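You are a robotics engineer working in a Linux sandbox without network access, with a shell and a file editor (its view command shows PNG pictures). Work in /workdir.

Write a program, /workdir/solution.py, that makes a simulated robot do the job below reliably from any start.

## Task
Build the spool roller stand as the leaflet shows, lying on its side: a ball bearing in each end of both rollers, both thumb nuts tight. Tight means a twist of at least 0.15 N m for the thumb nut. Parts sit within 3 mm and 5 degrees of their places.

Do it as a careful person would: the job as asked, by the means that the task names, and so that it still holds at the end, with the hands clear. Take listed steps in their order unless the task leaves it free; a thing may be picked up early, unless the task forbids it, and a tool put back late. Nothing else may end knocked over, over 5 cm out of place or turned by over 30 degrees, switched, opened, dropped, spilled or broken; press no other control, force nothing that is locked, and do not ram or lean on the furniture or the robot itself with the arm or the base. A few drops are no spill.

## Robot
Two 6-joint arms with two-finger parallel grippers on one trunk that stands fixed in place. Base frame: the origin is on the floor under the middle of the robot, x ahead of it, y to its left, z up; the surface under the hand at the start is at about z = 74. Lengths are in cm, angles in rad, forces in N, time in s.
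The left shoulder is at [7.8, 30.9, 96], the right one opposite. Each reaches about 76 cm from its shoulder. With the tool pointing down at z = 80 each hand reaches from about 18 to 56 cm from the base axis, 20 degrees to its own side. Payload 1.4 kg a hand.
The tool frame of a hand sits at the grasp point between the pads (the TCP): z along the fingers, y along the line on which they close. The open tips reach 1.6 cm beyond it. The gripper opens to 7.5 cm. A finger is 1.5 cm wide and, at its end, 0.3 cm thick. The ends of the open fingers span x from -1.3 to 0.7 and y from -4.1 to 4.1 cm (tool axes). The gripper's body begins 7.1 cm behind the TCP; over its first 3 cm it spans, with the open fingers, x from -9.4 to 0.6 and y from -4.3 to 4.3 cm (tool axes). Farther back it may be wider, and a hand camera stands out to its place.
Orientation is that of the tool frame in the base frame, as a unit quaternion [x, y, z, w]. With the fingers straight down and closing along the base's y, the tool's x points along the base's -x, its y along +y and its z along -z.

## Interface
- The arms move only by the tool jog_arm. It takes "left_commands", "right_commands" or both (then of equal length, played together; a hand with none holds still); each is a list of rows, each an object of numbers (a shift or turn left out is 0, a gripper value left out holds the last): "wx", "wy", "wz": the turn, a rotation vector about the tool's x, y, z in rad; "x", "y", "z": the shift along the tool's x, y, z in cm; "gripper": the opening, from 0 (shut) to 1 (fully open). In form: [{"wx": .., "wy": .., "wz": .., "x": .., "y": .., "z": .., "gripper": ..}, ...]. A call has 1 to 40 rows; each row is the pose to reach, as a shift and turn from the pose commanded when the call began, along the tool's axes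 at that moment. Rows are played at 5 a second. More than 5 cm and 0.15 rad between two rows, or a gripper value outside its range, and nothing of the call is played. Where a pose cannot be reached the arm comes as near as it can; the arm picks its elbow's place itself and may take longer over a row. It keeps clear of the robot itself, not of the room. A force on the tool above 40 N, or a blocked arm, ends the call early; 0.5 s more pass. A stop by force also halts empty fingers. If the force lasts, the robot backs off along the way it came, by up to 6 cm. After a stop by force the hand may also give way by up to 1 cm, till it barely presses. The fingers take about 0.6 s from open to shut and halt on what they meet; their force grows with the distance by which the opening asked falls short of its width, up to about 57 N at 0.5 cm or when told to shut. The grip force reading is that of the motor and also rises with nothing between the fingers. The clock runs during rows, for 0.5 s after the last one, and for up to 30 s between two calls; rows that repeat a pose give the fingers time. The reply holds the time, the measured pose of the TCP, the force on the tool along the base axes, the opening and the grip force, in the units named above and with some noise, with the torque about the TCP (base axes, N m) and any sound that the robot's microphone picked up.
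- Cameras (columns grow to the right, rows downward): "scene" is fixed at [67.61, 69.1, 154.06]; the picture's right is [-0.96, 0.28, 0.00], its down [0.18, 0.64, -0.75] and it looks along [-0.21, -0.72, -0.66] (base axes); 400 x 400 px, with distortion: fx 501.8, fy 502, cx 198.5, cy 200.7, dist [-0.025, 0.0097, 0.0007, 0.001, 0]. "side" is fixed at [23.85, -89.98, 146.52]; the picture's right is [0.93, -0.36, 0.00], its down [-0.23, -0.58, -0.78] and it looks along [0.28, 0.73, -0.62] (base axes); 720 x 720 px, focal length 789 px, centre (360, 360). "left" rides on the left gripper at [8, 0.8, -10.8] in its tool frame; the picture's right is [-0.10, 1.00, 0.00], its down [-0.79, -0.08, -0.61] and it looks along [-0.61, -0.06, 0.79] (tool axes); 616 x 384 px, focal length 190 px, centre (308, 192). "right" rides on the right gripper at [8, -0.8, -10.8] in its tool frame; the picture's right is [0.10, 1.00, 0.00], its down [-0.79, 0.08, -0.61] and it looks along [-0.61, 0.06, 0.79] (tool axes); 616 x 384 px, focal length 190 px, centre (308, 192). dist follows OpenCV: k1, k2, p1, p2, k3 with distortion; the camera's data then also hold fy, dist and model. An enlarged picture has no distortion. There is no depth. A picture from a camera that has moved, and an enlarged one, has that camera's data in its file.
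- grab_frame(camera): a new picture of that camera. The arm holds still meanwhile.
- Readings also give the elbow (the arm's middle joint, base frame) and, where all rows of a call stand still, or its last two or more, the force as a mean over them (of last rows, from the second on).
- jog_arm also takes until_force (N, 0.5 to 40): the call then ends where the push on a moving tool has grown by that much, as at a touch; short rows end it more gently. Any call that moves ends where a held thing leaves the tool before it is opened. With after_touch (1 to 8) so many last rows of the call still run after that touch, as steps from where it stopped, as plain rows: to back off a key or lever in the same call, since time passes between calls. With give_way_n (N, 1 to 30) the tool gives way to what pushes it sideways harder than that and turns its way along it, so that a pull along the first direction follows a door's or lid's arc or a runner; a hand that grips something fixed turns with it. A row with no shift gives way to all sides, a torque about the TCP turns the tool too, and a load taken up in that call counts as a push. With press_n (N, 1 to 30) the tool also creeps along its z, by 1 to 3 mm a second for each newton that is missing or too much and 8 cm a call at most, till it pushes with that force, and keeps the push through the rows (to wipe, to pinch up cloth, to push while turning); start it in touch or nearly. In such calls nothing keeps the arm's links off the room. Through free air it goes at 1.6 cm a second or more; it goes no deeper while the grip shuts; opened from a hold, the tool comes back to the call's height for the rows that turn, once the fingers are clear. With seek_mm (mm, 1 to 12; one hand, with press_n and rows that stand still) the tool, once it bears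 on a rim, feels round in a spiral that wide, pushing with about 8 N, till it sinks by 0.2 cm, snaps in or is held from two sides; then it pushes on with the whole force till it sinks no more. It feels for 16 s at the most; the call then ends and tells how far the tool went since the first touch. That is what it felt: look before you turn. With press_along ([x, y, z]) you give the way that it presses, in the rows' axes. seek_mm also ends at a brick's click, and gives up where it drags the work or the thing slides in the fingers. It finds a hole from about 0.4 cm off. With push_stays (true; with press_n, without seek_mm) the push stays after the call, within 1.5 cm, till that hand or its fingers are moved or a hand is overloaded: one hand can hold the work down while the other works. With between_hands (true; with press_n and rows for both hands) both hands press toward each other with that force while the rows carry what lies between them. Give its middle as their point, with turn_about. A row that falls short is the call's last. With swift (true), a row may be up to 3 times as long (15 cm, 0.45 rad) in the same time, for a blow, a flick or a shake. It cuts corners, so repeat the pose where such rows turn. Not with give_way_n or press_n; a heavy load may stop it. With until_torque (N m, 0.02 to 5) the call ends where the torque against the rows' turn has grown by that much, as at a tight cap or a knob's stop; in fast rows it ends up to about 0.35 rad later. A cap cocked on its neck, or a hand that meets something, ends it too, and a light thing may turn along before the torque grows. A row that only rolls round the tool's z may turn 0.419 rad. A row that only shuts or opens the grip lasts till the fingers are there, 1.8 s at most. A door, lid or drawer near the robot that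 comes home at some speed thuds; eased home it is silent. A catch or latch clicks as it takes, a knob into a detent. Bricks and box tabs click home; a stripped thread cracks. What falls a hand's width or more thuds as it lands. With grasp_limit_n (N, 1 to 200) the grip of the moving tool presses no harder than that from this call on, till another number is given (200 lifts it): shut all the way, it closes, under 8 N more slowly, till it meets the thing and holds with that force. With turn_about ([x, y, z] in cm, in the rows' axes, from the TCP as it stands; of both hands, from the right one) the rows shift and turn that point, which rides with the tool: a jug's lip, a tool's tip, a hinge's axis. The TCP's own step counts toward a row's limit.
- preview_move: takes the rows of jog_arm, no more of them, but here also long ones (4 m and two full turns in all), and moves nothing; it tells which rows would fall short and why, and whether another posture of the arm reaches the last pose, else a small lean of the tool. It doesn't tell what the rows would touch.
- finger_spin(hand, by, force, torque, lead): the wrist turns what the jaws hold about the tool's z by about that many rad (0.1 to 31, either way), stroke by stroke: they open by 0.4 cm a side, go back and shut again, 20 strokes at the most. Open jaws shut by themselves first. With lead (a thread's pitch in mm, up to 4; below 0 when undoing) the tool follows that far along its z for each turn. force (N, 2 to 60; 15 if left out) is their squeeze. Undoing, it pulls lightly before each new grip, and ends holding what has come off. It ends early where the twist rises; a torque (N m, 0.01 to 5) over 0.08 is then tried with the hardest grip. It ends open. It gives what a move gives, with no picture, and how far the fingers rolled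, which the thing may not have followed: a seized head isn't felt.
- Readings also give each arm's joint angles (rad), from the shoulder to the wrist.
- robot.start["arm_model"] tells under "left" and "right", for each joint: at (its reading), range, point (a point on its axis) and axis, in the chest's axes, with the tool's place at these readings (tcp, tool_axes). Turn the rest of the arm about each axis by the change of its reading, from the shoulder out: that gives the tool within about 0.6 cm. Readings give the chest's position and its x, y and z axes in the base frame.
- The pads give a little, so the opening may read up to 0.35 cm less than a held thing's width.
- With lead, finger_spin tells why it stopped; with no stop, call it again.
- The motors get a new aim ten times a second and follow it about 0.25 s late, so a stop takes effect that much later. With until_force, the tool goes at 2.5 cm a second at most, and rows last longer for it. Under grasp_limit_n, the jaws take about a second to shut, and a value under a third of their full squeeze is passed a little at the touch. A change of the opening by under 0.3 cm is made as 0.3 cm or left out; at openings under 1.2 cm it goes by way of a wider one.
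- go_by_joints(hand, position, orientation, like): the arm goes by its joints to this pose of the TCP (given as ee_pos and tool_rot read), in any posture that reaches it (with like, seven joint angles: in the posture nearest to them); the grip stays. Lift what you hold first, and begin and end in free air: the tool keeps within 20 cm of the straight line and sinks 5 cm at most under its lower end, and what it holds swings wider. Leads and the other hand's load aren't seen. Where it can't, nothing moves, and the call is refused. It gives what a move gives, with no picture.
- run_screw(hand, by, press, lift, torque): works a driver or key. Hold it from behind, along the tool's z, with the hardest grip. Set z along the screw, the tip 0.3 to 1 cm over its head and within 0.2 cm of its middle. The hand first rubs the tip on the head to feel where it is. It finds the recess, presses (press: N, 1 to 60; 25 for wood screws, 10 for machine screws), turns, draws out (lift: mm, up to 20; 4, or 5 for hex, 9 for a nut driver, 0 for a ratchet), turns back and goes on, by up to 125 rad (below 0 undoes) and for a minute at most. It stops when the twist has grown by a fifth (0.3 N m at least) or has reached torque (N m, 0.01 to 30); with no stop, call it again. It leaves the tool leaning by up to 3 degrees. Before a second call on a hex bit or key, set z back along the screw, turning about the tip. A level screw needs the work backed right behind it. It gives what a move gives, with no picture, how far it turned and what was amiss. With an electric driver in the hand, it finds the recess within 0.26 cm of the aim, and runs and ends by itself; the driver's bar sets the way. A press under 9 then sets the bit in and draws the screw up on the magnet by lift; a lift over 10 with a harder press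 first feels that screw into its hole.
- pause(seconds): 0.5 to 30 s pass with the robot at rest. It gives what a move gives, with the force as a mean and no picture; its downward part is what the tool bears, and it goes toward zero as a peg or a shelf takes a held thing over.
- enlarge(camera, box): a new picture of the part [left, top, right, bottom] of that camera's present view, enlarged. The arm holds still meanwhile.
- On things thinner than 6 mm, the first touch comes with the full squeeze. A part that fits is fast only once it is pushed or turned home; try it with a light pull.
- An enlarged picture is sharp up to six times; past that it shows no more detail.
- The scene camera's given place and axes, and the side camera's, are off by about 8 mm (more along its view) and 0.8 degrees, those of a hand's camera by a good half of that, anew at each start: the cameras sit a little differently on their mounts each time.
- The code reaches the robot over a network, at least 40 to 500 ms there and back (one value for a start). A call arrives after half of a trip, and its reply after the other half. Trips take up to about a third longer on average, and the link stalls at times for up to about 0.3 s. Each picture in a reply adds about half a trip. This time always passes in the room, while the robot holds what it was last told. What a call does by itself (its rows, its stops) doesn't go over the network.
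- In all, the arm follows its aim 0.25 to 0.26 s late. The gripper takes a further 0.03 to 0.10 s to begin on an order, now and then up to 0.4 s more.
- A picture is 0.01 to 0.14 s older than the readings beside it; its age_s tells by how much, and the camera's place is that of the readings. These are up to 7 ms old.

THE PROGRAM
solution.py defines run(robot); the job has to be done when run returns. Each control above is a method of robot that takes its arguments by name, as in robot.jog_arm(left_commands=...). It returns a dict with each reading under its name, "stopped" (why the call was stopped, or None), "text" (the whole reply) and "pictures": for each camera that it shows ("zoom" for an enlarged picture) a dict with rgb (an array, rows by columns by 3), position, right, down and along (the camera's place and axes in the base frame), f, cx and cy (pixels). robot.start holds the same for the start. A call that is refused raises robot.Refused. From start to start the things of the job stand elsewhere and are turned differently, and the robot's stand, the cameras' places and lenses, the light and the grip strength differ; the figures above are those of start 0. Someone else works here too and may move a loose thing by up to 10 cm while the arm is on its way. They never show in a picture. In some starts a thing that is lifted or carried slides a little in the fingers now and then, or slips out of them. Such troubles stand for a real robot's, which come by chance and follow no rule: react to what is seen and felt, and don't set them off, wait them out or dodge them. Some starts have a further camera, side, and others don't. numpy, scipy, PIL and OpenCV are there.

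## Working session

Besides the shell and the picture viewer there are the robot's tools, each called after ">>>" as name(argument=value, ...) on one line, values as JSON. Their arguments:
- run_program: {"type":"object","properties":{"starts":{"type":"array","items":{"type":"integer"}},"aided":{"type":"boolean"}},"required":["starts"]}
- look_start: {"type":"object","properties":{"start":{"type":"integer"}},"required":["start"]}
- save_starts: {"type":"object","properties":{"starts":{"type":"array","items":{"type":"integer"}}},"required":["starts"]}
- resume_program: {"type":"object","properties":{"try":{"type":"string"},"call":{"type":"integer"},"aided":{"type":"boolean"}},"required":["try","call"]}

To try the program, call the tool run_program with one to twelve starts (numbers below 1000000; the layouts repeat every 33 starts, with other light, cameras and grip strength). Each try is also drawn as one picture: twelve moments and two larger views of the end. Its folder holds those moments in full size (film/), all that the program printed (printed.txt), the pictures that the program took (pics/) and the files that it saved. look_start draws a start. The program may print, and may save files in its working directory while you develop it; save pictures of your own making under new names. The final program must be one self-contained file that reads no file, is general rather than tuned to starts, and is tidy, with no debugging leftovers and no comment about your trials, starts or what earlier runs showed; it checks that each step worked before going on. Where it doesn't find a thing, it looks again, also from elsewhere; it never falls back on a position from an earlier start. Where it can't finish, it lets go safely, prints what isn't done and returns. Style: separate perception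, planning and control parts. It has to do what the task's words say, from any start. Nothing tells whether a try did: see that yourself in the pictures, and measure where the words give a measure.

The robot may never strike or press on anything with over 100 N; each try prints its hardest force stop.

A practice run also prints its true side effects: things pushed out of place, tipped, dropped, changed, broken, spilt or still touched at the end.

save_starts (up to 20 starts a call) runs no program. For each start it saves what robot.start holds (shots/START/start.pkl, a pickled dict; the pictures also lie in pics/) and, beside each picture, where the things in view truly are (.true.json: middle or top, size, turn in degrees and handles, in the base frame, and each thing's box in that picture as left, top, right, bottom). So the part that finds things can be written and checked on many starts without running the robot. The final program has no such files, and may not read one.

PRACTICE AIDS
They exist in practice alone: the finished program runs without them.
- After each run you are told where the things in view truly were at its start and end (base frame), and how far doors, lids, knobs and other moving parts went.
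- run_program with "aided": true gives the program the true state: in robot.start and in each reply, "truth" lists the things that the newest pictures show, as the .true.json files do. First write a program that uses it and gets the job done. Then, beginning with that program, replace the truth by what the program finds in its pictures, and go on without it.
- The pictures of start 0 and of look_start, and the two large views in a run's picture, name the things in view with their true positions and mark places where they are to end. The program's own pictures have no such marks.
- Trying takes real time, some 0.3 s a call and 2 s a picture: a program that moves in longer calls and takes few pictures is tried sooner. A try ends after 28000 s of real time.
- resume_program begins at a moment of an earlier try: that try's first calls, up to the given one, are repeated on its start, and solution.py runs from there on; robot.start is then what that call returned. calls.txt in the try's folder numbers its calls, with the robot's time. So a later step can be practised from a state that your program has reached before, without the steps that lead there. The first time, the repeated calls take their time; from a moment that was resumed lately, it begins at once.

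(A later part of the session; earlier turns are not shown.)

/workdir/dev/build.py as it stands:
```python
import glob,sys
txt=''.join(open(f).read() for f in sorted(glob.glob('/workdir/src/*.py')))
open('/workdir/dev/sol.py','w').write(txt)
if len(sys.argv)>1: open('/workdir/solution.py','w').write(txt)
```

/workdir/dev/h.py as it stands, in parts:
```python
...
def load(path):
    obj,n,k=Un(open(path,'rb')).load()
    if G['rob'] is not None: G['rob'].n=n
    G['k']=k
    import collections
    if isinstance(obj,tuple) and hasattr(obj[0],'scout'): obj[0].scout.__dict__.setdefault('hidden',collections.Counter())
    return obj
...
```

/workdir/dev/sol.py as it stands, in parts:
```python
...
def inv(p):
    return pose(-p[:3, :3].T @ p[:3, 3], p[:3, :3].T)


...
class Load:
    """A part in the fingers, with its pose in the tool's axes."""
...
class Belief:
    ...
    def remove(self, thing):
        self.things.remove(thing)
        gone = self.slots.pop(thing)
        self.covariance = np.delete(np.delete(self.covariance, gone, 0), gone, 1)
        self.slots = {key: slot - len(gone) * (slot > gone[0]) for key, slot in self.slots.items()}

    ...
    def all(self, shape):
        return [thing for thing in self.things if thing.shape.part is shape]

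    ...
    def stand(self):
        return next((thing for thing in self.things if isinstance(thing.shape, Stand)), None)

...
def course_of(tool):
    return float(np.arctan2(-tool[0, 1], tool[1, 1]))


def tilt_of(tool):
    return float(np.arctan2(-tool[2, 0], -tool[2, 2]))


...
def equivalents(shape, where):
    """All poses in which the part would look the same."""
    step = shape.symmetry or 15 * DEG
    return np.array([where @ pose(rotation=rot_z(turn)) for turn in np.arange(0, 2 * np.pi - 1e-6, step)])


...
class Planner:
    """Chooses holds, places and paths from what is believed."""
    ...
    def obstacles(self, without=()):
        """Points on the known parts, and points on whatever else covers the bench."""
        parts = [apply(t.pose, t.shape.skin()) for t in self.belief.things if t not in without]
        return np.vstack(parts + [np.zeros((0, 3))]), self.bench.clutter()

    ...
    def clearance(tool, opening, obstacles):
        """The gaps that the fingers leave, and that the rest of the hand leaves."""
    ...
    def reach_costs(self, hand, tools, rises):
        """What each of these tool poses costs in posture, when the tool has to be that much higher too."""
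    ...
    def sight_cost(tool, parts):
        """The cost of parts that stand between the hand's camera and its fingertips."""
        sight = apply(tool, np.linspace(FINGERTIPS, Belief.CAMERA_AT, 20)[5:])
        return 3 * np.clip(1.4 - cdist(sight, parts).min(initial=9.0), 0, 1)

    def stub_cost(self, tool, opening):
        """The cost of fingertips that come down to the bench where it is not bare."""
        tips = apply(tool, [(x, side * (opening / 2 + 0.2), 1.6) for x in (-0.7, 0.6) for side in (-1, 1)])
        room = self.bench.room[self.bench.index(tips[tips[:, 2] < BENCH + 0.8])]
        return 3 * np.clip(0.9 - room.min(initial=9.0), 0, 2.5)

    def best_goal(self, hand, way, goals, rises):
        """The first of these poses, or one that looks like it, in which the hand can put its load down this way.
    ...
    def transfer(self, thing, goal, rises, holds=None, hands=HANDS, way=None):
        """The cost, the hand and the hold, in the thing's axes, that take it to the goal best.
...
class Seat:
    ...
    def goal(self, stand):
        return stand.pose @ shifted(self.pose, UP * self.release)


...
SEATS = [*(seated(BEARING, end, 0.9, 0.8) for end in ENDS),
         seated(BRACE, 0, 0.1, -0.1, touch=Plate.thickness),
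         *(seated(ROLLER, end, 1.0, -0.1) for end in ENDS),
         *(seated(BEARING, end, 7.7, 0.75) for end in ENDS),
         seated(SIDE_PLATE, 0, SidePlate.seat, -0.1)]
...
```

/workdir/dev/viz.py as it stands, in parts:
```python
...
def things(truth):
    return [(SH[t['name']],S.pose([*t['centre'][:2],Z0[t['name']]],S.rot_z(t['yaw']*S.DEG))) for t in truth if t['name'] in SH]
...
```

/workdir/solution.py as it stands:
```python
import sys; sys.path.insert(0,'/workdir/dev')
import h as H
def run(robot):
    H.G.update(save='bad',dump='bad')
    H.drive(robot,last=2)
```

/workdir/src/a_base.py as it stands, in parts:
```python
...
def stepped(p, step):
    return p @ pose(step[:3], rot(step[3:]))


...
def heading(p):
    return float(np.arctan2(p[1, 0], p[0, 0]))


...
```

```bash
cd /workdir; cat src/k_nuts.py; sed -n 298,316p src/f_plan.py; cat dev/back.py
```

```text
# ======================================================================================
# The job: the thumb nuts
# ======================================================================================

class Spinner:
    """Starts a thumb nut, runs it down and tightens it, stroke by stroke, while the other hand steadies the stand."""
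    OPENING = 2 * Nut.radius + 2.4
    NEARLY_HOME = 0.085           # a nut has to be this near its seat to count as tight
    SHORT_STROKE = 35 * DEG
    PRESS = 0.6                   # aiming so far below the nut makes its thread take
    TIGHT = 0.15                  # the twist, in N m, that the hands have to feel beyond that of a free nut

    def __init__(self, cell, fitter):
        self.cell, self.belief, self.planner, self.fitter = cell, cell.belief, cell.planner, fitter
        self.heights = dict.fromkeys(ENDS, Nut.start)      # of each nut on the stand, by its turns

    def axle(self, end, height):
        return apply(self.belief.stand.pose, (end * Plate.pitch, 0, height))

    def nut_pose(self, end):
        return pose((end * Plate.pitch, 0, self.heights[end]))

    def set_height(self, end, height):
        self.heights[end] = np.clip(height, Nut.seat, Nut.start)
        self.belief.stand.shape = self.belief.stand.shape.plus(NUT, self.nut_pose(end))

    def count_turn(self, end, angle):
        self.set_height(end, self.heights[end] - Nut.lead * angle / (2 * np.pi))

    def turn_to_go(self, end):
        return 2 * np.pi * (self.heights[end] - Nut.seat) / Nut.lead

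    def fasten(self, end):
        cell, stand = self.cell, self.belief.stand
        _, hold, sweep = self.planner.teamwork(stand.pose, end)
        if sweep is None:
            self.fitter.settled = None
            raise Trouble("the hands cannot work on the stand together")
        hand, helper = sweep.hand, OTHER[sweep.hand]
        seat = seated(NUT, end, Nut.seat, Nut.start - Nut.seat)
        self.fitter.seat = replace(seat, pose=shifted(seat.pose, UP * seat.release))
        self.fitter.put_aside(helper)
        if not self.belief.loads[hand] and not stand.shape.has(NUT, self.nut_pose(end)):
            self.fetch(hand, seat, stand.pose @ hold.tool)
        cell.park(hand)
        self.steady(helper, hold)
        if self.belief.loads[hand]:
            self.start(hand, end, seat)
        self.run_home(end, sweep)
        cell.withdraw(hand)
        cell.park(hand)
        cell.withdraw(helper)

    def fetch(self, hand, seat, partner):
        """Takes up a nut, at a tilt that leaves a long first stroke beside the other hand."""
        goal = seat.goal(self.belief.stand)
        holds = [replace(hold, cost=self.planner.sweep(hand, goal[:3, 3], [tilt_of(hold.tool)], partner)[0])
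                 for hold in HOLDS[NUT] if tilt_of(hold.tool) > -DEG]
        self.fitter.fetch(NUT, lambda nut: self.planner.transfer(nut, goal, seat.rises, holds, [hand]))

    def steady(self, hand, hold):
        """Takes the side plate by one end, and presses the stand lightly on the bench."""
        self.cell.reach_for(hand, self.belief.stand, hold, 3.5)
        if not self.cell.shut(hand, hold.width):
            raise Trouble("the fingers missed the stand")
        self.cell.rise(hand, -0.3)
        self.belief.arm_pushed(hand)
        self.belief.loosen(self.belief.stand, 0.2, 0.02)

    def start(self, hand, end, seat):
        """Puts the nut in the fingers on its axle, and gives it its first stroke."""
        cell, load, stand = self.cell, self.belief.loads[hand], self.belief.stand
        _, sweep = self.planner.sweep(hand, self.axle(end, Nut.start), [tilt_of(inv(load.pose))], cell.tool(OTHER[hand]))
        if sweep is None:
            raise Trouble("the thumb nut cannot be turned as it is held")
        turn = sweep.first - course_of(stand.pose @ inv(load.pose))
        seat = replace(seat, pose=seat.pose @ pose(rotation=rot_z(turn)))
        self.fitter.approach(hand, seat)
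        self.fitter.line_up(hand, seat)
        start = shifted(cell.tool(hand), UP * (seat.release - self.fitter.offset(hand, seat)[2]))
        cell.slide(hand, start, 0.2)
        self.heights[end] = Nut.start
        self.stroke(hand, end, start, apply(start, load.pose[:3, 3]), sweep.span)
        with contextlib.suppress(Missing, Slipped):
            self.fitter.measure(hand, seat, 0.1)
            if self.fitter.miss(hand, seat) > 0.3:
                raise Trouble("the thumb nut has slid off its axle")
        self.belief.loads[hand] = None
        self.count_turn(end, sweep.span)

    def run_home(self, end, sweep):
        """Turns the nut till it has withstood two strokes in a row, or more if they were weak; the last ones are short."""
        free, firm = [], []
        for _ in range(int(self.turn_to_go(end) / sweep.span) + 20):
            angle = min(max(self.turn_to_go(end) - 10 * DEG, self.SHORT_STROKE), sweep.span)
            start, centre = self.wind_back(end, replace(sweep, first=sweep.last + angle))
            twist = self.stroke(sweep.hand, end, start, centre, angle)
            self.count_turn(end, angle)
            if self.heights[end] > Nut.seat + self.NEARLY_HOME:
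                if twist is None:
                    raise Trouble("the fingers have slipped off the thumb nut")
                free.append(twist)
            elif twist is None:
                firm += firm[-1:]
            else:
                excess = twist - np.median(free[-5:] or [0.05])
                firm = firm + [excess] if excess > self.TIGHT else []
            if len(firm) >= 2 and sum(firm) > 5 * self.TIGHT:
                return
        raise Trouble("the thumb nut does not get tight")

    def wind_back(self, end, sweep):
        """Opens the fingers and takes them round to where a stroke begins; gives the tool's pose and its pivot."""
        cell, hand, arm = self.cell, sweep.hand, self.cell.arms[sweep.hand]
        target = nut_tool(self.axle(end, self.heights[end]), sweep.first, sweep.tilt)
        if not arm.squeezing:
            cell.travel(hand, shifted(target, 2 * UP), self.OPENING)
        elif not arm.arrive(self.planner.way_back(hand, target, self.axle(end, 0)), [KEEP, self.OPENING], 0.6):
            raise Trouble(f"the {hand} arm was held up")
        self.look(hand, end)
        for _ in range(2):
            target = nut_tool(self.axle(end, self.heights[end]), sweep.first, sweep.tilt)
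            if norm(apply(target, FINGERTIPS) - apply(cell.tool(hand), FINGERTIPS)) > 0.22:
                cell.nudge(hand, target, gain=0.6)
        start, centre = cell.tool(hand), self.axle(end, self.heights[end] + 0.9)
        return start, centre + start[:3, 1] * ((start[:3, 3] - centre) @ start[:3, 1])

    def stroke(self, hand, end, start, centre, angle):
        """Closes the fingers on the nut, presses and turns it; gives the twist between the hands, unless they slip off."""
        arm, short = self.cell.arms[hand], self.heights[end] < Nut.seat + self.NEARLY_HOME / 2
        advance = Nut.lead * angle / (2 * np.pi)
        low = shifted(start, -UP * (0.1 if short else self.PRESS))
        path = np.vstack([self.planner.eased(hand, np.array([start] * 4 + [blend(start, low, 0.5), low])),
                          self.planner.arc(hand, low, centre, angle, 0.08 if short else 0.135, advance)])
        whole = arm.follow(path, arm.lag, [0] if arm.squeezing else [2 * Nut.radius + 0.2, 0])
        self.belief.arm_pushed(hand)
        if whole and self.cell.grips(hand, 2 * Nut.radius):
            return (arm.twist - float(arm.reply[OTHER[hand] + "_moment"][2])) / 2
        return None

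    def look(self, hand, end):
        """Finds the stand, and checks that the nut has kept up with its count; one well on its thread cannot have gone."""
        eye, stand, seat = self.cell.eyes[hand], self.belief.stand, self.nut_pose(end)
        self.belief.loosen(stand, 0.1, 0.015)
        picture = eye.close_up(stand)
        if not self.cell.finds(hand, stand, [picture]):
            return
        step = eye.part_on_stand(NUT, seat, picture)
        if step is not None and abs(step[2]) < 0.5:
            self.set_height(end, self.heights[end] + max(step[2] - 0.25, 0))
        elif self.heights[end] > Nut.start - 0.15:
            stand.shape = stand.shape.without(NUT, seat)
            self.belief.lose(NUT, stand.pose @ seat)
            raise Missing("the thumb nut does not show on its axle")
        return self.bench.distances(bare)[self.bench.index(outline)].min(1)

    def spot_costs(self, spots):
        """How ill these poses suit the stand: far from a hand, askew, short of room, or in the way of low parts."""
        room = self.rooms(PLATE, spots, self.belief.stand)
        axles = spots[:, None, :2, 3] + spots[:, None, :2, 0] * [[-Plate.pitch], [Plate.pitch]]
        far = np.max([np.linalg.norm(axles - chain.shoulder[:2], axis=-1).max(1) for chain in self.belief.chains.values()], 0)
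        askew = np.arcsin(np.clip(np.abs(spots[:, 0, 0]), 0, 1))
        costs = (np.clip(far - 47, 0, None) / 8) ** 2 + (askew / (28 * DEG)) ** 3 + (np.clip(5 - room, 0, None) / 3) ** 2
        costs += (np.clip(np.abs(spots[:, 0, 3] - 40) - 2, 0, None) / 7) ** 2
        for thing in self.belief.things:
            if thing.shape.height < 5:
                local = np.einsum("sji,snj->sni", spots[:, :3, :3], apply(thing.pose, thing.shape.skin()[::7]) - spots[:, None, :3, 3])
                gaps = np.linalg.norm(np.clip(np.abs(local[..., :2]) - [Plate.length / 2, Plate.width / 2], 0, None), axis=-1)
                costs += (np.clip(5.5 - gaps.mean(1), 0, None) / 1.2) ** 2
        return np.where(room > 0.9, costs, np.inf)

    def work_spots(self):
        """Better poses for the stand than its present one, the best first."""
"""resume from whichever checkpoint is like the robot's present state"""
import glob,re,os,numpy as np,h as H, drop2
def find(robot):
    t=robot.start['t']; best=[]
    for log in glob.glob('/workdir/runs/*/log.txt'):
        if int(log.split('/')[3][:3])<41: continue
        for m in re.finditer(r'== checkpoint (\w+) call (\d+) t=([\d.]+)',open(log).read()):
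            ck=log.replace('log.txt',f'ck_{m[1]}.pkl')
            if abs(float(m[3])-t)<1+0.04*t and os.path.exists(ck):
                H.G['rob']=H.Rob(robot); job,k=H.load(ck)
                d=sum(np.abs(np.subtract(job.cell.arms[h].reply[h+'_ee_pos'],robot.start[h+'_ee_pos'])).sum() for h in ('left','right'))
                best.append((round(d+abs(float(m[3])-t)/t*5,2),ck,k))
    best.sort(); print(best[:3]); return best[0][1:]
def run(robot,more=0):
    ck,k=find(robot)
    H.G.update(save='bad',dump='bad')
    drop2.run(robot,ck=ck,last=k+more,armed=False,share=0)
```

```bash
cd /workdir/dev; cat > t_sight.py <<'EOF'
import h as H, sol as S, numpy as np, glob, time
keep=S.Planner.sight_cost
for ck in ['047_start414/ck_02','047_start426/ck_02','047_start428/ck_02','046_start414/ck_04','046_start414/ck_05','046_start415/ck_07','046_start416/ck_09','046_start418/ck_03']:
    job,k=H.load(f'/workdir/runs/{ck}.pkl'); b=job.belief; seat=S.SEATS[k-2]
    for f in (staticmethod(lambda *a:0.0),staticmethod(keep)):
        S.Planner.sight_cost=f; t0=time.time()
        o=[(*job.cell.planner.transfer(t,seat.goal(b.stand),seat.rises),t) for t in b.all(seat.shape)]
        c,hand,hold,t=min(o,key=lambda o:o[0])
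        b.loads[hand]=S.Load(seat.shape,S.inv(hold.tool),hold.width); b.things.remove(t)
        g=job.cell.planner.best_goal(hand,seat.shape,[seat.goal(b.stand)],seat.rises); b.loads[hand]=None; 
        tool=g@hold.tool; sc=keep(tool,job.cell.planner.obstacles()[0]); b.things.append(t)
        print(ck,seat.shape.name,round(c,2),hand,t.place,'tilt %.0f course %.0f'%(S.tilt_of(tool)/S.DEG,S.course_of(tool)/S.DEG),'sight %.1f'%sc,'%.1fs'%(time.time()-t0))
EOF
python3 t_sight.py; cd ..; python3 -m pyflakes dev/sol.py 2>&1 | head; awk 'length>135' dev/sol.py | wc -l; grep -nE "print\(|open\(|start [0-9]|trial|debug|TODO" dev/sol.py
```

```text
047_start414/ck_02 bearing 1.52 left [49.6  18.31 75.6 ] tilt 20 course -46 sight 0.0 1.5s
047_start414/ck_02 bearing 1.52 left [49.6  18.31 75.6 ] tilt 20 course -46 sight 0.0 1.4s
047_start426/ck_02 bearing 1.52 right [28.73  9.66 75.59] tilt 20 course 45 sight 0.0 1.7s
047_start426/ck_02 bearing 1.52 right [28.73  9.66 75.59] tilt 20 course 45 sight 0.0 1.8s
047_start428/ck_02 bearing 1.56 left [38.26 10.89 75.57] tilt 20 course -22 sight 0.0 1.1s
047_start428/ck_02 bearing 1.56 left [38.26 10.89 75.57] tilt 20 course -22 sight 0.0 1.1s
046_start414/ck_04 cross brace 0.4 right [ 58.85 -35.31  74.49] tilt 25 course -2 sight 0.0 0.1s
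046_start414/ck_04 cross brace 0.4 right [ 58.85 -35.31  74.49] tilt 25 course -2 sight 0.0 0.1s
046_start414/ck_05 roller 0.02 right [34.09  8.41 74.02] tilt 15 course 59 sight 0.0 0.4s
046_start414/ck_05 roller 0.02 right [34.09  8.41 74.02] tilt 15 course 59 sight 0.0 0.4s
046_start415/ck_07 bearing 1.29 left [39.65 19.33 75.6 ] tilt 15 course -52 sight 0.0 0.8s
046_start415/ck_07 bearing 1.29 left [39.65 19.33 75.6 ] tilt 15 course -52 sight 0.0 0.8s
046_start416/ck_09 side plate 0.41 right [ 53.16 -29.9   75.2 ] tilt 10 course 90 sight 0.0 0.2s
046_start416/ck_09 side plate 0.41 right [ 53.16 -29.9   75.2 ] tilt 10 course 90 sight 0.0 0.2s
046_start418/ck_03 bearing 1.52 left [44.72 15.87 75.59] tilt 20 course -44 sight 0.0 1.0s
046_start418/ck_03 bearing 1.52 left [44.72 15.87 75.59] tilt 20 course -44 sight 0.0 1.0s
python3.13: No module named pyflakes
0
2374:        trials = []
2379:                trials.append((fit.matched.mean() + 0.01 * np.cos(heading(guess) - last_heading), fit.pose))
2380:        if trials:
2381:            self.belief.put(stand, max(trials, key=lambda trial: trial[0])[1], 0.4, 0.03, 0.3)
2383:        return bool(trials) and eye.locate(stand, [picture])
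2937:                print(f"Stopped because {mishap}. Not done: {', '.join(name for name, _ in steps[index:])}.")
```

```bash
cd /workdir/dev; cat > t_sight2.py <<'EOF'
import h as H, sol as S, numpy as np, glob, time
job,k=H.load('/workdir/runs/047_start414/ck_02.pkl'); b=job.belief; seat=S.SEATS[0]; P=job.cell.planner
o=[(*P.transfer(t,seat.goal(b.stand),seat.rises),t) for t in b.all(seat.shape)]
c,hand,hold,t=min(o,key=lambda o:o[0])
print(b.stand.place,S.heading(b.stand.pose)/S.DEG,[(t.shape.name,t.place) for t in b.things])
lp=S.stepped(S.inv(hold.tool),np.array([0.52,-0.46,1.82,-0.01,-0.09,-0.32])/H.MM)
b.loads[hand]=S.Load(seat.shape,lp,2.01); b.things.remove(t)
ob=P.obstacles()
ch=S.equivalents(seat.shape,seat.goal(b.stand)); tools=ch@S.inv(lp); rc=P.reach_costs(hand,tools,seat.rises)
for tool,r in zip(tools,rc):
    if np.isfinite(r): print('%.0f'%(S.course_of(tool)/S.DEG),round(r,2),np.array(P.clearance(tool,3.01,ob)),round(P.sight_cost(tool,ob[0]),2),P.stub_cost(tool,3.01))
g=P.best_goal(hand,seat.shape,[seat.goal(b.stand)],seat.rises); print(S.course_of(g@S.inv(lp))/S.DEG,g[:3,3])
EOF
python3 t_sight2.py; sed -n 166,215p ../runs/047_start414/log.txt | cut -c1-150 | grep -v "fit "; grep -E "^ *(7[0-9]|8[0-9]) " ../runs/047_start414/calls.txt | cut -c1-200 | head -30
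```

```text
[34.2 -4.8 74. ] -90.55052145808287 [('roller', array([50.73, 32.95, 74.  ])), ('roller', array([34.73,  8.3 , 74.03])), ('bearing', array([48.24,  2.68, 75.6 ])), ('bearing', array([48.7 ,  7.9 , 75.59])), ('bearing', array([49.15, 13.09, 75.59])), ('bearing', array([49.6 , 18.31, 75.6 ])), ('thumb nut', array([41.63, -7.82, 73.99])), ('side plate', array([ 46.04, -24.16,  75.21])), ('thumb nut', array([ 34.41, -17.65,  74.  ])), ('cross brace', array([ 59.28, -35.55,  74.49])), ('axle plate', array([34.2, -4.8, 74. ]))]
45 0.42 [0.65 0.5 ] 0.0 0.0
60 0.91 [0.65 0.5 ] 0.0 0.0
-150 0.51 [0.65 0.5 ] 0.0 0.0
-135 0.37 [0.67 0.5 ] 0.0 0.0
-120 0.25 [0.68 0.5 ] 0.0 0.0
-105 0.15 [0.66 0.5 ] 3.0 0.0
-90 0.08 [0.78 0.5 ] 3.0 0.0
-75 0.03 [0.67 0.5 ] 2.14 0.0
-60 0.01 [0.67 0.5 ] 0.0 0.0
-45 0.0 [0.66 0.5 ] 0.0 0.0
-30 0.01 [0.67 0.5 ] 0.0 0.0
-15 0.05 [0.67 0.5 ] 0.0 0.0
-0 0.11 [0.65 0.5 ] 0.0 0.0
15 0.19 [0.68 0.5 ] 0.0 0.0
30 0.29 [0.66 0.5 ] 0.0 0.0
-60.23051846389938 [34.26  0.4  75.7 ]
  stand at [95] [34.24 -4.75 74.01] -91
   offset [99] [  0.5    0.78 108.49  -0.18  -0.48   0.31]
   offset [102] [-0.3   0.02 95.   -0.28  0.17  0.59]
   lowered 8.50 at 8.52 [-0.46  0.39] F[0.8, -0.1, 1.0] w2.01
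   offset [105] [-0.02  0.1  84.97 -0.09  0.37  0.55]
   lowered 2.00 at 2.00 [-0.71  1.88] F[-0.6, 0.3, 1.1] w2.01
   lowered 0.80 at 0.86 [-0.88  1.23] F[-2.0, 0.8, 1.6] w2.01
  TROUBLE [110] Slipped the bearing does not show in the fingers < locate_load measure level_reached insert place fit
  RECOVER [110] False
  stand at [117] [34.33 -4.88 74.01] -92
   offset [121] [  0.6    0.12 109.07   0.02  -0.04   0.46]
   offset [124] [-0.38 -1.09 95.22 -0.15 -0.21  0.77]
   offset [127] [-0.6   1.08 96.79  0.19  0.52 -0.35]
   offset [130] [ 0.94  0.6  96.35  0.07  0.2  -0.13]
   offset [133] [ 0.04  1.03 97.17  0.22 -0.06 -0.03]
   offset [136] [ 0.99  0.75 95.23  0.22  0.04  0.02]
   offset [139] [ 0.31  0.59 96.55  0.21  0.13  0.03]
   lowered 8.50 at 8.60 [0.58 0.21] F[0.6, 0.4, 1.3] w2.01
   offset [142] [ 0.36 -0.38 86.16 -0.03  0.08  0.1 ]
   lowered 2.00 at 2.03 [0.69 1.03] F[-1.1, 0.1, 0.9] w2.01
   lowered 0.80 at 0.75 [0.86 1.08] F[-1.0, 1.7, 0.7] w2.01
  TROUBLE [147] Slipped the bearing does not show in the fingers < locate_load measure level_reached insert place fit
  RECOVER [147] True
70 193.1 s jog_arm
71 193.5 s enlarge
72 201.1 s jog_arm
73 201.5 s enlarge
74 202.1 s enlarge
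75 205.1 s jog_arm
76 205.5 s enlarge
77 206.1 s enlarge
78 209.2 s jog_arm
79 209.7 s enlarge
80 210.3 s enlarge
81 213.6 s jog_arm
82 214.1 s enlarge
83 214.7 s enlarge
84 218.8 s jog_arm
85 221.8 s jog_arm
86 222.3 s enlarge
87 223.1 s enlarge
88 223.7 s enlarge
89 224.4 s grab_frame
```

```bash
cd /workdir; sed -i 's/\btrials\b/options/g; s/lambda trial: trial\[0\]/lambda option: option[0]/' src/i_scout.py; grep -n "trial" src/*.py; python3 dev/build.py x; python3 - <<'EOF'
import ast,re,collections
src=open('/workdir/solution.py').read()
tree=ast.parse(src)
names=[n.name for n in ast.walk(tree) if isinstance(n,(ast.FunctionDef,ast.ClassDef))]
words=collections.Counter(re.findall(r'[A-Za-z_][A-Za-z_0-9]*',src))
print('unused defs',[n for n in names if words[n]<2])
print('single words upper',[w for w,c in words.items() if c==1 and w.isupper() and len(w)>2])
print(len(src.splitlines()))
import importlib.util
sp=importlib.util.spec_from_file_location('s','/workdir/solution.py'); m=importlib.util.module_from_spec(sp); import sys; sys.modules['s']=m; sp.loader.exec_module(m); print('ok')
EOF
cp solution.py dev/final_v1.py
```

```text
unused defs ['run']
single words upper ['TCP', 'INTER_LINEAR', 'DIST_L2']
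2943
ok
```

>>> run_program(starts=[430,431,432,433,434,435,436,437,438,439,440,441], aided=false)

```text
start 430: the program ran to its end; ended at 1323 s after 542 calls; force stops 0; side effects: none; picture: runs/048_start430/film.png
truly, at the start (base frame, cm): axle plate middle [45.8, -1.2, 79.0], turned 13.0 degrees; ball bearing middle [32.3, 25.4, 75.9], turned -72.0 degrees; flanged roller middle [48.8, 15.5, 77.7], turned -127.0 degrees; ball bearing middle [35.6, 15.5, 75.9], turned -72.0 degrees; ball bearing middle [34.0, 20.5, 75.9], turned -72.0 degrees; flanged roller middle [57.1, 20.7, 77.7], turned -55.0 degrees; ball bearing middle [37.2, 10.6, 75.9], turned -72.0 degrees; cross brace middle [41.6, -41.2, 79.0], turned -100.0 degrees; side plate middle [43.8, -15.6, 75.6], turned -88.0 degrees; thumb nut middle [53.2, -10.9, 74.7], turned -5.0 degrees; thumb nut middle [27.9, -13.7, 74.7], turned 0.0 degrees; peg board middle [34.8, 18.0, 75.1], turned -72.0 degrees; brace holder middle [41.6, -41.2, 74.6], turned -100.0 degrees; plate rest middle [43.8, -15.6, 74.6], turned -88.0 degrees
truly, at the end (base frame, cm): axle plate middle [36.1, -3.0, 79.0], turned 86.0 degrees; ball bearing middle [36.5, 2.2, 82.1], turned -97.0 degrees; flanged roller middle [35.9, -8.2, 78.7], turned -164.0 degrees; ball bearing middle [35.8, -8.2, 75.3], turned -65.0 degrees; ball bearing middle [35.8, -8.2, 82.1], turned -94.0 degrees; flanged roller middle [36.5, 2.1, 78.7], turned -98.0 degrees; ball bearing middle [36.5, 2.2, 75.3], turned -77.0 degrees; cross brace middle [36.2, -3.1, 78.6], turned -93.0 degrees; side plate middle [36.1, -3.1, 82.9], turned -94.0 degrees; thumb nut middle [35.8, -8.2, 84.0], turned 92.0 degrees; thumb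 nut middle [36.5, 2.2, 84.0], turned 97.0 degrees; brace holder middle [41.7, -41.2, 74.6], turned -100.0 degrees; peg board middle [35.2, 18.1, 75.1], turned -73.0 degrees; plate rest middle [43.8, -15.6, 74.6], turned -88.0 degrees

start 431: the program ran to its end; ended at 1705 s after 627 calls; force stops 2, the hardest at 42 N; side effects: none; picture: runs/048_start431/film.png
truly, at the start (base frame, cm): axle plate middle [57.0, 27.1, 79.0], turned 0.0 degrees; ball bearing middle [33.9, 22.4, 75.9], turned -75.0 degrees; flanged roller middle [61.6, 2.8, 77.7], turned -108.0 degrees; ball bearing middle [36.6, 12.4, 75.9], turned -75.0 degrees; ball bearing middle [35.2, 17.4, 75.9], turned -75.0 degrees; flanged roller middle [45.1, 32.5, 77.7], turned -6.0 degrees; ball bearing middle [38.0, 7.4, 75.9], turned -75.0 degrees; cross brace middle [59.8, -38.9, 79.0], turned -119.0 degrees; side plate middle [56.0, -23.0, 75.6], turned -73.0 degrees; thumb nut middle [55.4, -6.3, 74.7], turned -71.0 degrees; thumb nut middle [38.4, -40.2, 74.7], turned -88.0 degrees; peg board middle [35.9, 14.9, 75.1], turned -75.0 degrees; brace holder middle [59.8, -38.9, 74.6], turned -119.0 degrees
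truly, at the end (base frame, cm): axle plate middle [37.8, -6.9, 79.0], turned -89.0 degrees; ball bearing middle [37.8, -1.7, 82.1], turned -116.0 degrees; flanged roller middle [37.9, -12.1, 78.7], turned -83.0 degrees; ball bearing middle [37.9, -12.1, 75.3], turned -49.0 degrees; ball bearing middle [37.9, -12.1, 82.1], turned -114.0 degrees; flanged roller middle [37.8, -1.7, 78.7], turned -63.0 degrees; ball bearing middle [37.8, -1.7, 75.3], turned -121.0 degrees; cross brace middle [37.8, -6.9, 78.6], turned -89.0 degrees; side plate middle [37.8, -6.9, 82.9], turned 91.0 degrees; thumb nut middle [37.9, -12.1, 84.0], turned -122.0 degrees; thumb nut middle [37.8, -1.7, 84.0], turned 6.0 degrees; peg board middle [36.1, 14.9, 75.1], turned -75.0 degrees; brace holder middle [60.1, -39.0, 74.6], turned -119.0 degrees

start 432: the program ran to its end; ended at 1293 s after 487 calls; force stops 0; side effects: none; picture: runs/048_start432/film.png
truly, at the start (base frame, cm): axle plate middle [53.2, 7.8, 79.0], turned 81.0 degrees; ball bearing middle [47.6, 35.5, 75.9], turned -58.0 degrees; flanged roller middle [38.9, 28.7, 77.7], turned -164.0 degrees; ball bearing middle [53.1, 26.7, 75.9], turned -58.0 degrees; ball bearing middle [50.4, 31.1, 75.9], turned -58.0 degrees; flanged roller middle [39.5, 44.8, 77.7], turned 55.0 degrees; ball bearing middle [55.9, 22.3, 75.9], turned -58.0 degrees; cross brace middle [40.3, -16.7, 79.0], turned -87.0 degrees; side plate middle [51.0, -10.0, 75.6], turned -109.0 degrees; thumb nut middle [62.2, -8.2, 74.7], turned -56.0 degrees; thumb nut middle [38.4, 9.8, 74.7], turned 40.0 degrees; peg board middle [51.7, 28.9, 75.1], turned -58.0 degrees; brace holder middle [40.3, -16.7, 74.6], turned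 -87.0 degrees; plate rest middle [51.0, -10.0, 74.6], turned -109.0 degrees
truly, at the end (base frame, cm): axle plate middle [39.1, -2.5, 79.0], turned 89.0 degrees; ball bearing middle [39.2, 2.7, 75.3], turned -99.0 degrees; flanged roller middle [39.2, 2.7, 78.7], turned 132.0 degrees; ball bearing middle [39.2, 2.7, 82.1], turned -78.0 degrees; ball bearing middle [39.0, -7.7, 82.1], turned -82.0 degrees; flanged roller middle [39.0, -7.6, 78.7], turned -16.0 degrees; ball bearing middle [39.0, -7.7, 75.3], turned -73.0 degrees; cross brace middle [39.1, -2.5, 78.6], turned -91.0 degrees; side plate middle [39.1, -2.4, 82.9], turned -91.0 degrees; thumb nut middle [39.0, -7.7, 84.0], turned 13.0 degrees; thumb nut middle [39.2, 2.7, 84.0], turned 157.0 degrees; brace holder middle [40.4, -16.7, 74.6], turned -87.0 degrees; peg board middle [52.0, 28.9, 75.1], turned -59.0 degrees

start 433: the program ran to its end; ended at 1187 s after 490 calls; force stops 0; side effects: none; picture: runs/048_start433/film.png
truly, at the start (base frame, cm): axle plate middle [46.9, -9.0, 79.0], turned -89.0 degrees; ball bearing middle [37.0, 25.1, 75.9], turned -108.0 degrees; flanged roller middle [39.3, 1.9, 77.7], turned -72.0 degrees; ball bearing middle [33.9, 15.2, 75.9], turned -108.0 degrees; ball bearing middle [35.4, 20.2, 75.9], turned -108.0 degrees; flanged roller middle [50.8, 23.5, 77.7], turned -59.0 degrees; ball bearing middle [32.3, 10.3, 75.9], turned -108.0 degrees; cross brace middle [30.5, -36.2, 79.0], turned -57.0 degrees; side plate middle [56.9, -27.5, 75.6], turned -110.0 degrees; thumb nut middle [44.9, -36.0, 74.7], turned 9.0 degrees; thumb nut middle [32.2, -22.4, 74.7], turned 27.0 degrees; peg board middle [34.6, 17.7, 75.1],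 turned -108.0 degrees; brace holder middle [30.5, -36.2, 74.6], turned -57.0 degrees; plate rest middle [56.9, -27.5, 74.6], turned -110.0 degrees
truly, at the end (base frame, cm): axle plate middle [34.3, -8.9, 79.0], turned -77.0 degrees; ball bearing middle [33.1, -3.8, 82.1], turned -138.0 degrees; flanged roller middle [35.4, -14.0, 78.7], turned -45.0 degrees; ball bearing middle [35.4, -14.0, 75.3], turned -154.0 degrees; ball bearing middle [35.5, -13.9, 82.1], turned -107.0 degrees; flanged roller middle [33.2, -3.9, 78.7], turned -100.0 degrees; ball bearing middle [33.1, -3.9, 75.3], turned -119.0 degrees; cross brace middle [34.3, -8.9, 78.6], turned -77.0 degrees; side plate middle [34.3, -8.9, 82.9], turned -77.0 degrees; thumb nut middle [35.4, -14.0, 84.0], turned 146.0 degrees; thumb nut middle [33.1, -3.8, 84.0], turned 74.0 degrees; brace holder middle [30.7, -36.2, 74.6], turned -57.0 degrees; peg board middle [34.8, 17.8, 75.1], turned -108.0 degrees; plate rest middle [56.9, -27.5, 74.6], turned -110.0 degrees

start 434: the program ran to its end; ended at 1232 s after 500 calls; force stops 0; side effects: none; picture: runs/048_start434/film.png
truly, at the start (base frame, cm): axle plate middle [40.2, -22.0, 79.0], turned 127.0 degrees; ball bearing middle [44.6, 22.0, 75.9], turned -106.0 degrees; flanged roller middle [55.5, 2.5, 77.7], turned -153.0 degrees; ball bearing middle [41.7, 12.0, 75.9], turned -106.0 degrees; ball bearing middle [43.2, 17.0, 75.9], turned -106.0 degrees; flanged roller middle [46.2, 45.0, 77.7], turned -51.0 degrees; ball bearing middle [40.3, 7.0, 75.9], turned -106.0 degrees; cross brace middle [54.5, -34.7, 79.0], turned -85.0 degrees; side plate middle [55.7, -20.7, 75.6], turned -92.0 degrees; thumb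 nut middle [39.2, -6.4, 74.7], turned 64.0 degrees; thumb nut middle [46.1, -38.1, 74.7], turned -74.0 degrees; plate rest middle [55.7, -20.7, 74.6], turned -92.0 degrees; brace holder middle [54.5, -34.7, 74.6], turned -85.0 degrees; peg board middle [42.4, 14.5, 75.1], turned -106.0 degrees
truly, at the end (base frame, cm): axle plate middle [48.5, -5.5, 79.0], turned 99.0 degrees; ball bearing middle [47.7, -0.3, 82.1], turned -111.0 degrees; flanged roller middle [47.7, -0.4, 78.7], turned -170.0 degrees; ball bearing middle [47.7, -0.3, 75.3], turned -166.0 degrees; ball bearing middle [49.3, -10.6, 82.1], turned -161.0 degrees; flanged roller middle [49.3, -10.6, 78.7], turned -128.0 degrees; ball bearing middle [49.3, -10.6, 75.3], turned -144.0 degrees; cross brace middle [48.5, -5.4, 78.6], turned -81.0 degrees; side plate middle [48.5, -5.4, 82.9], turned -81.0 degrees; thumb nut middle [47.7, -0.3, 84.0], turned 139.0 degrees; thumb nut middle [49.3, -10.6, 84.0], turned 60.0 degrees; brace holder middle [54.6, -34.7, 74.6], turned -85.0 degrees; peg board middle [42.6, 14.6, 75.1], turned -106.0 degrees; plate rest middle [55.7, -20.7, 74.6], turned -92.0 degrees

start 435: the program ran to its end; ended at 1329 s after 496 calls; force stops 0; side effects: none; picture: runs/048_start435/film.png
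truly, at the start (base frame, cm): axle plate middle [55.8, 4.4, 79.0], turned -8.0 degrees; ball bearing middle [30.0, 30.3, 75.9], turned -85.0 degrees; flanged roller middle [56.6, 16.5, 77.7], turned -83.0 degrees; ball bearing middle [30.9, 19.9, 75.9], turned -85.0 degrees; ball bearing middle [30.4, 25.1, 75.9], turned -85.0 degrees; flanged roller middle [39.1, 28.0, 77.7], turned 159.0 degrees; ball bearing middle [31.4, 14.7, 75.9], turned -85.0 degrees; cross brace middle [43.7, -37.1, 79.0], turned -58.0 degrees; side plate middle [55.3, -22.8, 75.6], turned -74.0 degrees; thumb nut middle [48.1, -7.2, 74.7], turned -32.0 degrees; thumb nut middle [30.5, 2.2, 74.7], turned 5.0 degrees; peg board middle [30.7, 22.5, 75.1], turned -85.0 degrees; brace holder middle [43.7, -37.1, 74.6], turned -58.0 degrees; plate rest middle [55.3, -22.8, 74.6], turned -74.0 degrees
truly, at the end (base frame, cm): axle plate middle [41.0, -0.3, 79.0], turned -97.0 degrees; ball bearing middle [41.6, 4.9, 82.1], turned -61.0 degrees; flanged roller middle [40.4, -5.4, 78.7], turned -118.0 degrees; ball bearing middle [41.6, 4.9, 75.3], turned -100.0 degrees; ball bearing middle [40.4, -5.4, 82.1], turned -67.0 degrees; flanged roller middle [41.7, 4.8, 78.7], turned 89.0 degrees; ball bearing middle [40.4, -5.4, 75.3], turned -153.0 degrees; cross brace middle [41.0, -0.3, 78.6], turned -97.0 degrees; side plate middle [41.0, -0.2, 82.9], turned 83.0 degrees; thumb nut middle [41.6, 4.9, 84.0], turned 99.0 degrees; thumb nut middle [40.4, -5.4, 84.0], turned 75.0 degrees; brace holder middle [43.7, -37.1, 74.6], turned -58.0 degrees; peg board middle [31.0, 22.8, 75.1], turned -85.0 degrees; plate rest middle [55.3, -22.8, 74.6], turned -74.0 degrees

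start 436: the program ran to its end; ended at 1330 s after 554 calls; force stops 0; side effects: none; picture: runs/048_start436/film.png
truly, at the start (base frame, cm): axle plate middle [42.7, 3.6, 79.0], turned -98.0 degrees; ball bearing middle [31.5, 29.5, 75.9], turned -88.0 degrees; flanged roller middle [50.8, 8.2, 77.7], turned -83.0 degrees; ball bearing middle [31.8, 19.1, 75.9], turned -88.0 degrees; ball bearing middle [31.6, 24.3, 75.9], turned -88.0 degrees; flanged roller middle [31.7, 40.5, 77.7], turned 83.0 degrees; ball bearing middle [32.0, 13.9, 75.9], turned -88.0 degrees; cross brace middle [31.9, -34.5, 79.0], turned -110.0 degrees; side plate middle [45.1, -14.9, 75.6], turned -71.0 degrees; thumb nut middle [23.7, -32.1, 74.7], turned -74.0 degrees; thumb nut middle [34.6, -25.0, 74.7], turned -133.0 degrees; peg board middle [31.7, 21.7, 75.1], turned -88.0 degrees; plate rest middle [45.1, -14.9, 74.6], turned -71.0 degrees; brace holder middle [31.9, -34.5, 74.6], turned -110.0 degrees; leaflet middle [70.0, -4.7, 87.3], turned -86.0 degrees
truly, at the end (base frame, cm): axle plate middle [35.3, -1.1, 79.0], turned -101.0 degrees; ball bearing middle [34.3, -6.2, 82.1], turned -119.0 degrees; flanged roller middle [36.3, 4.0, 78.7], turned -117.0 degrees; ball bearing middle [36.3, 4.0, 75.3], turned -127.0 degrees; ball bearing middle [36.3, 4.0, 82.1], turned -135.0 degrees; flanged roller middle [34.3, -6.2, 78.7], turned 9.0 degrees; ball bearing middle [34.3, -6.2, 75.3], turned -112.0 degrees; cross brace middle [35.3, -1.2, 78.6], turned -101.0 degrees; side plate middle [35.3, -1.1, 82.9], turned -102.0 degrees; thumb nut middle [36.3, 4.0, 84.0], turned 37.0 degrees; thumb nut middle [34.3, -6.2, 84.0], turned -31.0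 degrees; brace holder middle [32.1, -34.6, 74.6], turned -110.0 degrees; peg board middle [32.0, 21.8, 75.1], turned -88.0 degrees; plate rest middle [45.1, -14.9, 74.6], turned -71.0 degrees

start 437: the program ran to its end; ended at 1265 s after 508 calls; force stops 0; side effects: none; picture: runs/048_start437/film.png
truly, at the start (base frame, cm): axle plate middle [37.8, -2.8, 79.0], turned -40.0 degrees; ball bearing middle [32.0, 24.2, 75.9], turned -88.0 degrees; flanged roller middle [24.8, 5.0, 77.7], turned -54.0 degrees; ball bearing middle [32.5, 13.8, 75.9], turned -88.0 degrees; ball bearing middle [32.3, 19.0, 75.9], turned -88.0 degrees; flanged roller middle [45.2, 27.4, 77.7], turned 157.0 degrees; ball bearing middle [32.7, 8.6, 75.9], turned -88.0 degrees; cross brace middle [44.1, -41.7, 79.0], turned -71.0 degrees; side plate middle [37.2, -18.9, 75.6], turned -98.0 degrees; thumb nut middle [27.1, -2.1, 74.7], turned -179.0 degrees; thumb nut middle [23.0, -8.3, 74.7], turned 18.0 degrees; peg board middle [32.4, 16.4, 75.1], turned -88.0 degrees; plate rest middle [37.2, -18.9, 74.6], turned -98.0 degrees; leaflet middle [72.1, 4.4, 87.3], turned -85.0 degrees
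truly, at the end (base frame, cm): axle plate middle [43.7, 0.8, 79.0], turned -102.0 degrees; flanged roller middle [42.6, -4.3, 78.7], turned -61.0 degrees; flanged roller middle [44.8, 5.8, 78.7], turned 93.0 degrees; ball bearing middle [42.6, -4.3, 75.3], turned -129.0 degrees; cross brace middle [43.7, 0.8, 78.6], turned -102.0 degrees; side plate middle [43.7, 0.8, 82.9], turned -103.0 degrees; thumb nut middle [42.6, -4.3, 84.0], turned -138.0 degrees; thumb nut middle [44.8, 5.9, 84.0], turned 111.0 degrees; brace holder middle [44.1, -41.7, 74.6], turned -71.0 degrees; plate rest middle [37.2, -18.9, 74.6], turned -98.0 degrees; peg board middle [32.7, 16.1, 75.1], turned -87.0 degrees

start 438: the program ran to its end; ended at 1143 s after 469 calls; force stops 0; side effects: none; picture: runs/048_start438/film.png
truly, at the start (base frame, cm): axle plate middle [39.7, -0.7, 79.0], turned 29.0 degrees; ball bearing middle [26.6, 30.5, 75.9], turned -94.0 degrees; flanged roller middle [48.5, 11.4, 77.7], turned -56.0 degrees; ball bearing middle [25.9, 20.1, 75.9], turned -94.0 degrees; ball bearing middle [26.3, 25.3, 75.9], turned -94.0 degrees; flanged roller middle [39.9, 12.9, 77.7], turned -56.0 degrees; ball bearing middle [25.6, 14.9, 75.9], turned -94.0 degrees; cross brace middle [29.0, -30.1, 79.0], turned -78.0 degrees; side plate middle [41.2, -16.0, 75.6], turned -106.0 degrees; thumb nut middle [53.0, -5.8, 74.7], turned -44.0 degrees; thumb nut middle [35.0, -38.4, 74.7], turned -74.0 degrees; plate rest middle [41.2, -16.0, 74.6], turned -106.0 degrees; peg board middle [26.1, 22.7, 75.1], turned -94.0 degrees; brace holder middle [29.0, -30.1, 74.6], turned -78.0 degrees
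truly, at the end (base frame, cm): axle plate middle [36.8, -2.5, 79.0], turned 72.0 degrees; ball bearing middle [38.4, 2.4, 82.1], turned -138.0 degrees; flanged roller middle [35.3, -7.5, 78.7], turned -89.0 degrees; ball bearing middle [35.3, -7.5, 75.3], turned -94.0 degrees; ball bearing middle [35.3, -7.5, 82.1], turned -59.0 degrees; flanged roller middle [38.4, 2.4, 78.7], turned -103.0 degrees; ball bearing middle [38.4, 2.4, 75.3], turned -133.0 degrees; cross brace middle [36.8, -2.5, 78.6], turned -108.0 degrees; side plate middle [36.8, -2.5, 82.9], turned -108.0 degrees; thumb nut middle [38.4, 2.4, 84.0], turned 28.0 degrees; thumb nut middle [35.2, -7.5, 84.0], turned 55.0 degrees; brace holder middle [29.3, -30.1, 74.6], turned -78.0 degrees; peg board middle [26.1, 22.6, 75.1], turned -94.0 degrees; plate rest middle [41.2, -16.0, 74.6], turned -106.0 degrees

start 439: the program ran to its end; ended at 1342 s after 466 calls; force stops 0; side effects: none; picture: runs/048_start439/film.png
truly, at the start (base frame, cm): axle plate middle [35.2, -3.2, 79.0], turned -61.0 degrees; ball bearing middle [34.7, 32.8, 75.9], turned -97.0 degrees; flanged roller middle [53.5, 11.5, 77.7], turned 169.0 degrees; ball bearing middle [33.4, 22.5, 75.9], turned -97.0 degrees; ball bearing middle [34.0, 27.6, 75.9], turned -97.0 degrees; flanged roller middle [44.8, 36.3, 77.7], turned 14.0 degrees; ball bearing middle [32.8, 17.3, 75.9], turned -97.0 degrees; cross brace middle [54.9, -34.5, 79.0], turned -63.0 degrees; side plate middle [52.1, -19.4, 75.6], turned -88.0 degrees; thumb nut middle [38.3, -20.4, 74.7], turned -29.0 degrees; thumb nut middle [27.4, -18.7, 74.7], turned 50.0 degrees; peg board middle [33.7, 25.1, 75.1], turned -97.0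 degrees; brace holder middle [54.9, -34.5, 74.6], turned -63.0 degrees; plate rest middle [52.1, -19.4, 74.6], turned -88.0 degrees
truly, at the end (base frame, cm): axle plate middle [40.4, -0.2, 79.0], turned -89.0 degrees; ball bearing middle [40.3, 5.0, 82.1], turned -170.0 degrees; flanged roller middle [40.5, -5.4, 78.7], turned 141.0 degrees; ball bearing middle [40.3, 5.0, 75.3], turned -126.0 degrees; ball bearing middle [40.5, -5.4, 82.1], turned -150.0 degrees; flanged roller middle [40.3, 5.0, 78.7], turned -51.0 degrees; ball bearing middle [40.5, -5.4, 75.3], turned -114.0 degrees; cross brace middle [40.4, -0.2, 78.6], turned -89.0 degrees; side plate middle [40.4, -0.2, 82.9], turned -89.0 degrees; thumb nut middle [40.5, -5.4, 84.0], turned 76.0 degrees; thumb nut middle [40.3, 5.0, 84.0], turned 149.0 degrees; peg board middle [34.0, 25.2, 75.1], turned -97.0 degrees; brace holder middle [55.1, -34.5, 74.6], turned -63.0 degrees; plate rest middle [52.1, -19.4, 74.6], turned -88.0 degrees

start 440: the program ran to its end; ended at 1244 s after 481 calls; force stops 0; side effects: none; picture: runs/048_start440/film.png
truly, at the start (base frame, cm): axle plate middle [44.0, 6.4, 79.0], turned -171.0 degrees; ball bearing middle [42.0, 30.4, 75.9], turned -80.0 degrees; flanged roller middle [30.8, 14.2, 77.7], turned -15.0 degrees; ball bearing middle [43.8, 20.2, 75.9], turned -80.0 degrees; ball bearing middle [42.9, 25.3, 75.9], turned -80.0 degrees; flanged roller middle [39.8, 45.1, 77.7], turned 54.0 degrees; ball bearing middle [44.7, 15.0, 75.9], turned -80.0 degrees; cross brace middle [33.9, -27.6, 79.0], turned -68.0 degrees; side plate middle [47.0, -15.5, 75.6], turned -83.0 degrees; thumb nut middle [23.6, -31.8, 74.7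], turned 28.0 degrees; thumb nut middle [40.0, -1.8, 74.7], turned -71.0 degrees; peg board middle [43.3, 22.7, 75.1], turned -80.0 degrees; brace holder middle [33.9, -27.6, 74.6], turned -68.0 degrees; plate rest middle [47.0, -15.5, 74.6], turned -83.0 degrees; leaflet middle [66.0, 12.0, 87.3], turned -96.0 degrees
truly, at the end (base frame, cm): axle plate middle [35.6, -8.0, 79.0], turned 104.0 degrees; ball bearing middle [34.3, -3.0, 75.3], turned -162.0 degrees; flanged roller middle [34.3, -3.0, 78.7], turned -28.0 degrees; ball bearing middle [34.3, -3.0, 82.1], turned -135.0 degrees; ball bearing middle [36.9, -13.0, 75.3], turned -108.0 degrees; flanged roller middle [36.9, -13.0, 78.7], turned -15.0 degrees; ball bearing middle [36.8, -13.0, 82.1], turned -166.0 degrees; cross brace middle [35.6, -8.0, 78.6], turned -76.0 degrees; side plate middle [35.6, -8.0, 82.9], turned -75.0 degrees; thumb nut middle [36.9, -13.0, 84.0], turned 27.0 degrees; thumb nut middle [34.3, -2.9, 84.0], turned 75.0 degrees; brace holder middle [34.1, -27.6, 74.6], turned -68.0 degrees; peg board middle [43.6, 22.7, 75.1], turned -81.0 degrees; plate rest middle [47.0, -15.5, 74.6], turned -83.0 degrees

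start 441: the program ran to its end; ended at 1226 s after 499 calls; force stops 0; side effects: none; picture: runs/048_start441/film.png
truly, at the start (base frame, cm): axle plate middle [36.3, 6.6, 79.0], turned -135.0 degrees; ball bearing middle [34.1, 41.0, 75.9], turned -108.0 degrees; flanged roller middle [48.5, 16.8, 77.7], turned 176.0 degrees; ball bearing middle [31.0, 31.1, 75.9], turned -108.0 degrees; ball bearing middle [32.6, 36.0, 75.9], turned -108.0 degrees; flanged roller middle [50.1, 31.0, 77.7], turned 5.0 degrees; ball bearing middle [29.4, 26.1, 75.9], turned -108.0 degrees; cross brace middle [32.2, -20.7, 79.0], turned -91.0 degrees; side plate middle [56.7, -19.4, 75.6], turned -98.0 degrees; thumb nut middle [28.2, -7.0, 74.7], turned 168.0 degrees; thumb nut middle [39.5, -37.6, 74.7], turned 125.0 degrees; peg board middle [31.8, 33.6, 75.1], turned -108.0 degrees; brace holder middle [32.2, -20.7, 74.6], turned -91.0 degrees; plate rest middle [56.7, -19.4, 74.6], turned -98.0 degrees
truly, at the end (base frame, cm): axle plate middle [39.1, 0.0, 79.0], turned -92.0 degrees; ball bearing middle [38.9, -5.2, 75.3], turned 177.0 degrees; flanged roller middle [39.3, 5.2, 78.7], turned 121.0 degrees; ball bearing middle [38.9, -5.2, 82.1], turned 147.0 degrees; ball bearing middle [39.2, 5.2, 75.3], turned 126.0 degrees; flanged roller middle [38.9, -5.2, 78.7], turned -63.0 degrees; ball bearing middle [39.3, 5.2, 82.1], turned -120.0 degrees; cross brace middle [39.1, 0.0, 78.6], turned -92.0 degrees; side plate middle [39.1, 0.0, 82.9], turned -93.0 degrees; thumb nut middle [39.2, 5.2, 84.0], turned -91.0 degrees; thumb nut middle [38.9, -5.2, 84.0], turned -95.0 degrees; peg board middle [32.3, 33.6, 75.1], turned -108.0 degrees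; brace holder middle [32.6, -20.5, 74.6], turned -91.0 degrees
```

```bash
cd /workdir; for s in $(seq 430 441); do echo "$s printed: [$(cat runs/048_start$s/printed.txt 2>/dev/null)] $(ls runs/048_start$s | tr '\n' ' ')"; done; grep -v -E "jog_arm$|enlarge$|grab_frame$" runs/048_start431/calls.txt | head -20; ls runs/048_start431/pics | head -5; ls runs/048_start431/pics | wc -l; for s in $(seq 430 441); do echo $s $(grep -c -v -E "jog_arm$|enlarge$|grab_frame$" runs/048_start$s/calls.txt); done
```

```text
430 printed: [] calls.txt film film.png pics printed.txt solution.py 
431 printed: [] calls.txt film film.png pics printed.txt solution.py 
432 printed: [] calls.txt film film.png pics printed.txt solution.py 
433 printed: [] calls.txt film film.png pics printed.txt solution.py 
434 printed: [] calls.txt film film.png pics printed.txt solution.py 
435 printed: [] calls.txt film film.png pics printed.txt solution.py 
436 printed: [] calls.txt film film.png pics printed.txt solution.py 
437 printed: [] calls.txt film film.png pics printed.txt solution.py 
438 printed: [] calls.txt film film.png pics printed.txt solution.py 
439 printed: [] calls.txt film film.png pics printed.txt solution.py 
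440 printed: [] calls.txt film film.png pics printed.txt solution.py 
441 printed: [] calls.txt film film.png pics printed.txt solution.py 
000_left.json
000_left.png
000_right.json
000_right.png
000_scene.json
556
430 0
431 0
432 0
433 0
434 0
435 0
436 0
437 0
438 0
439 0
440 0
441 0
```

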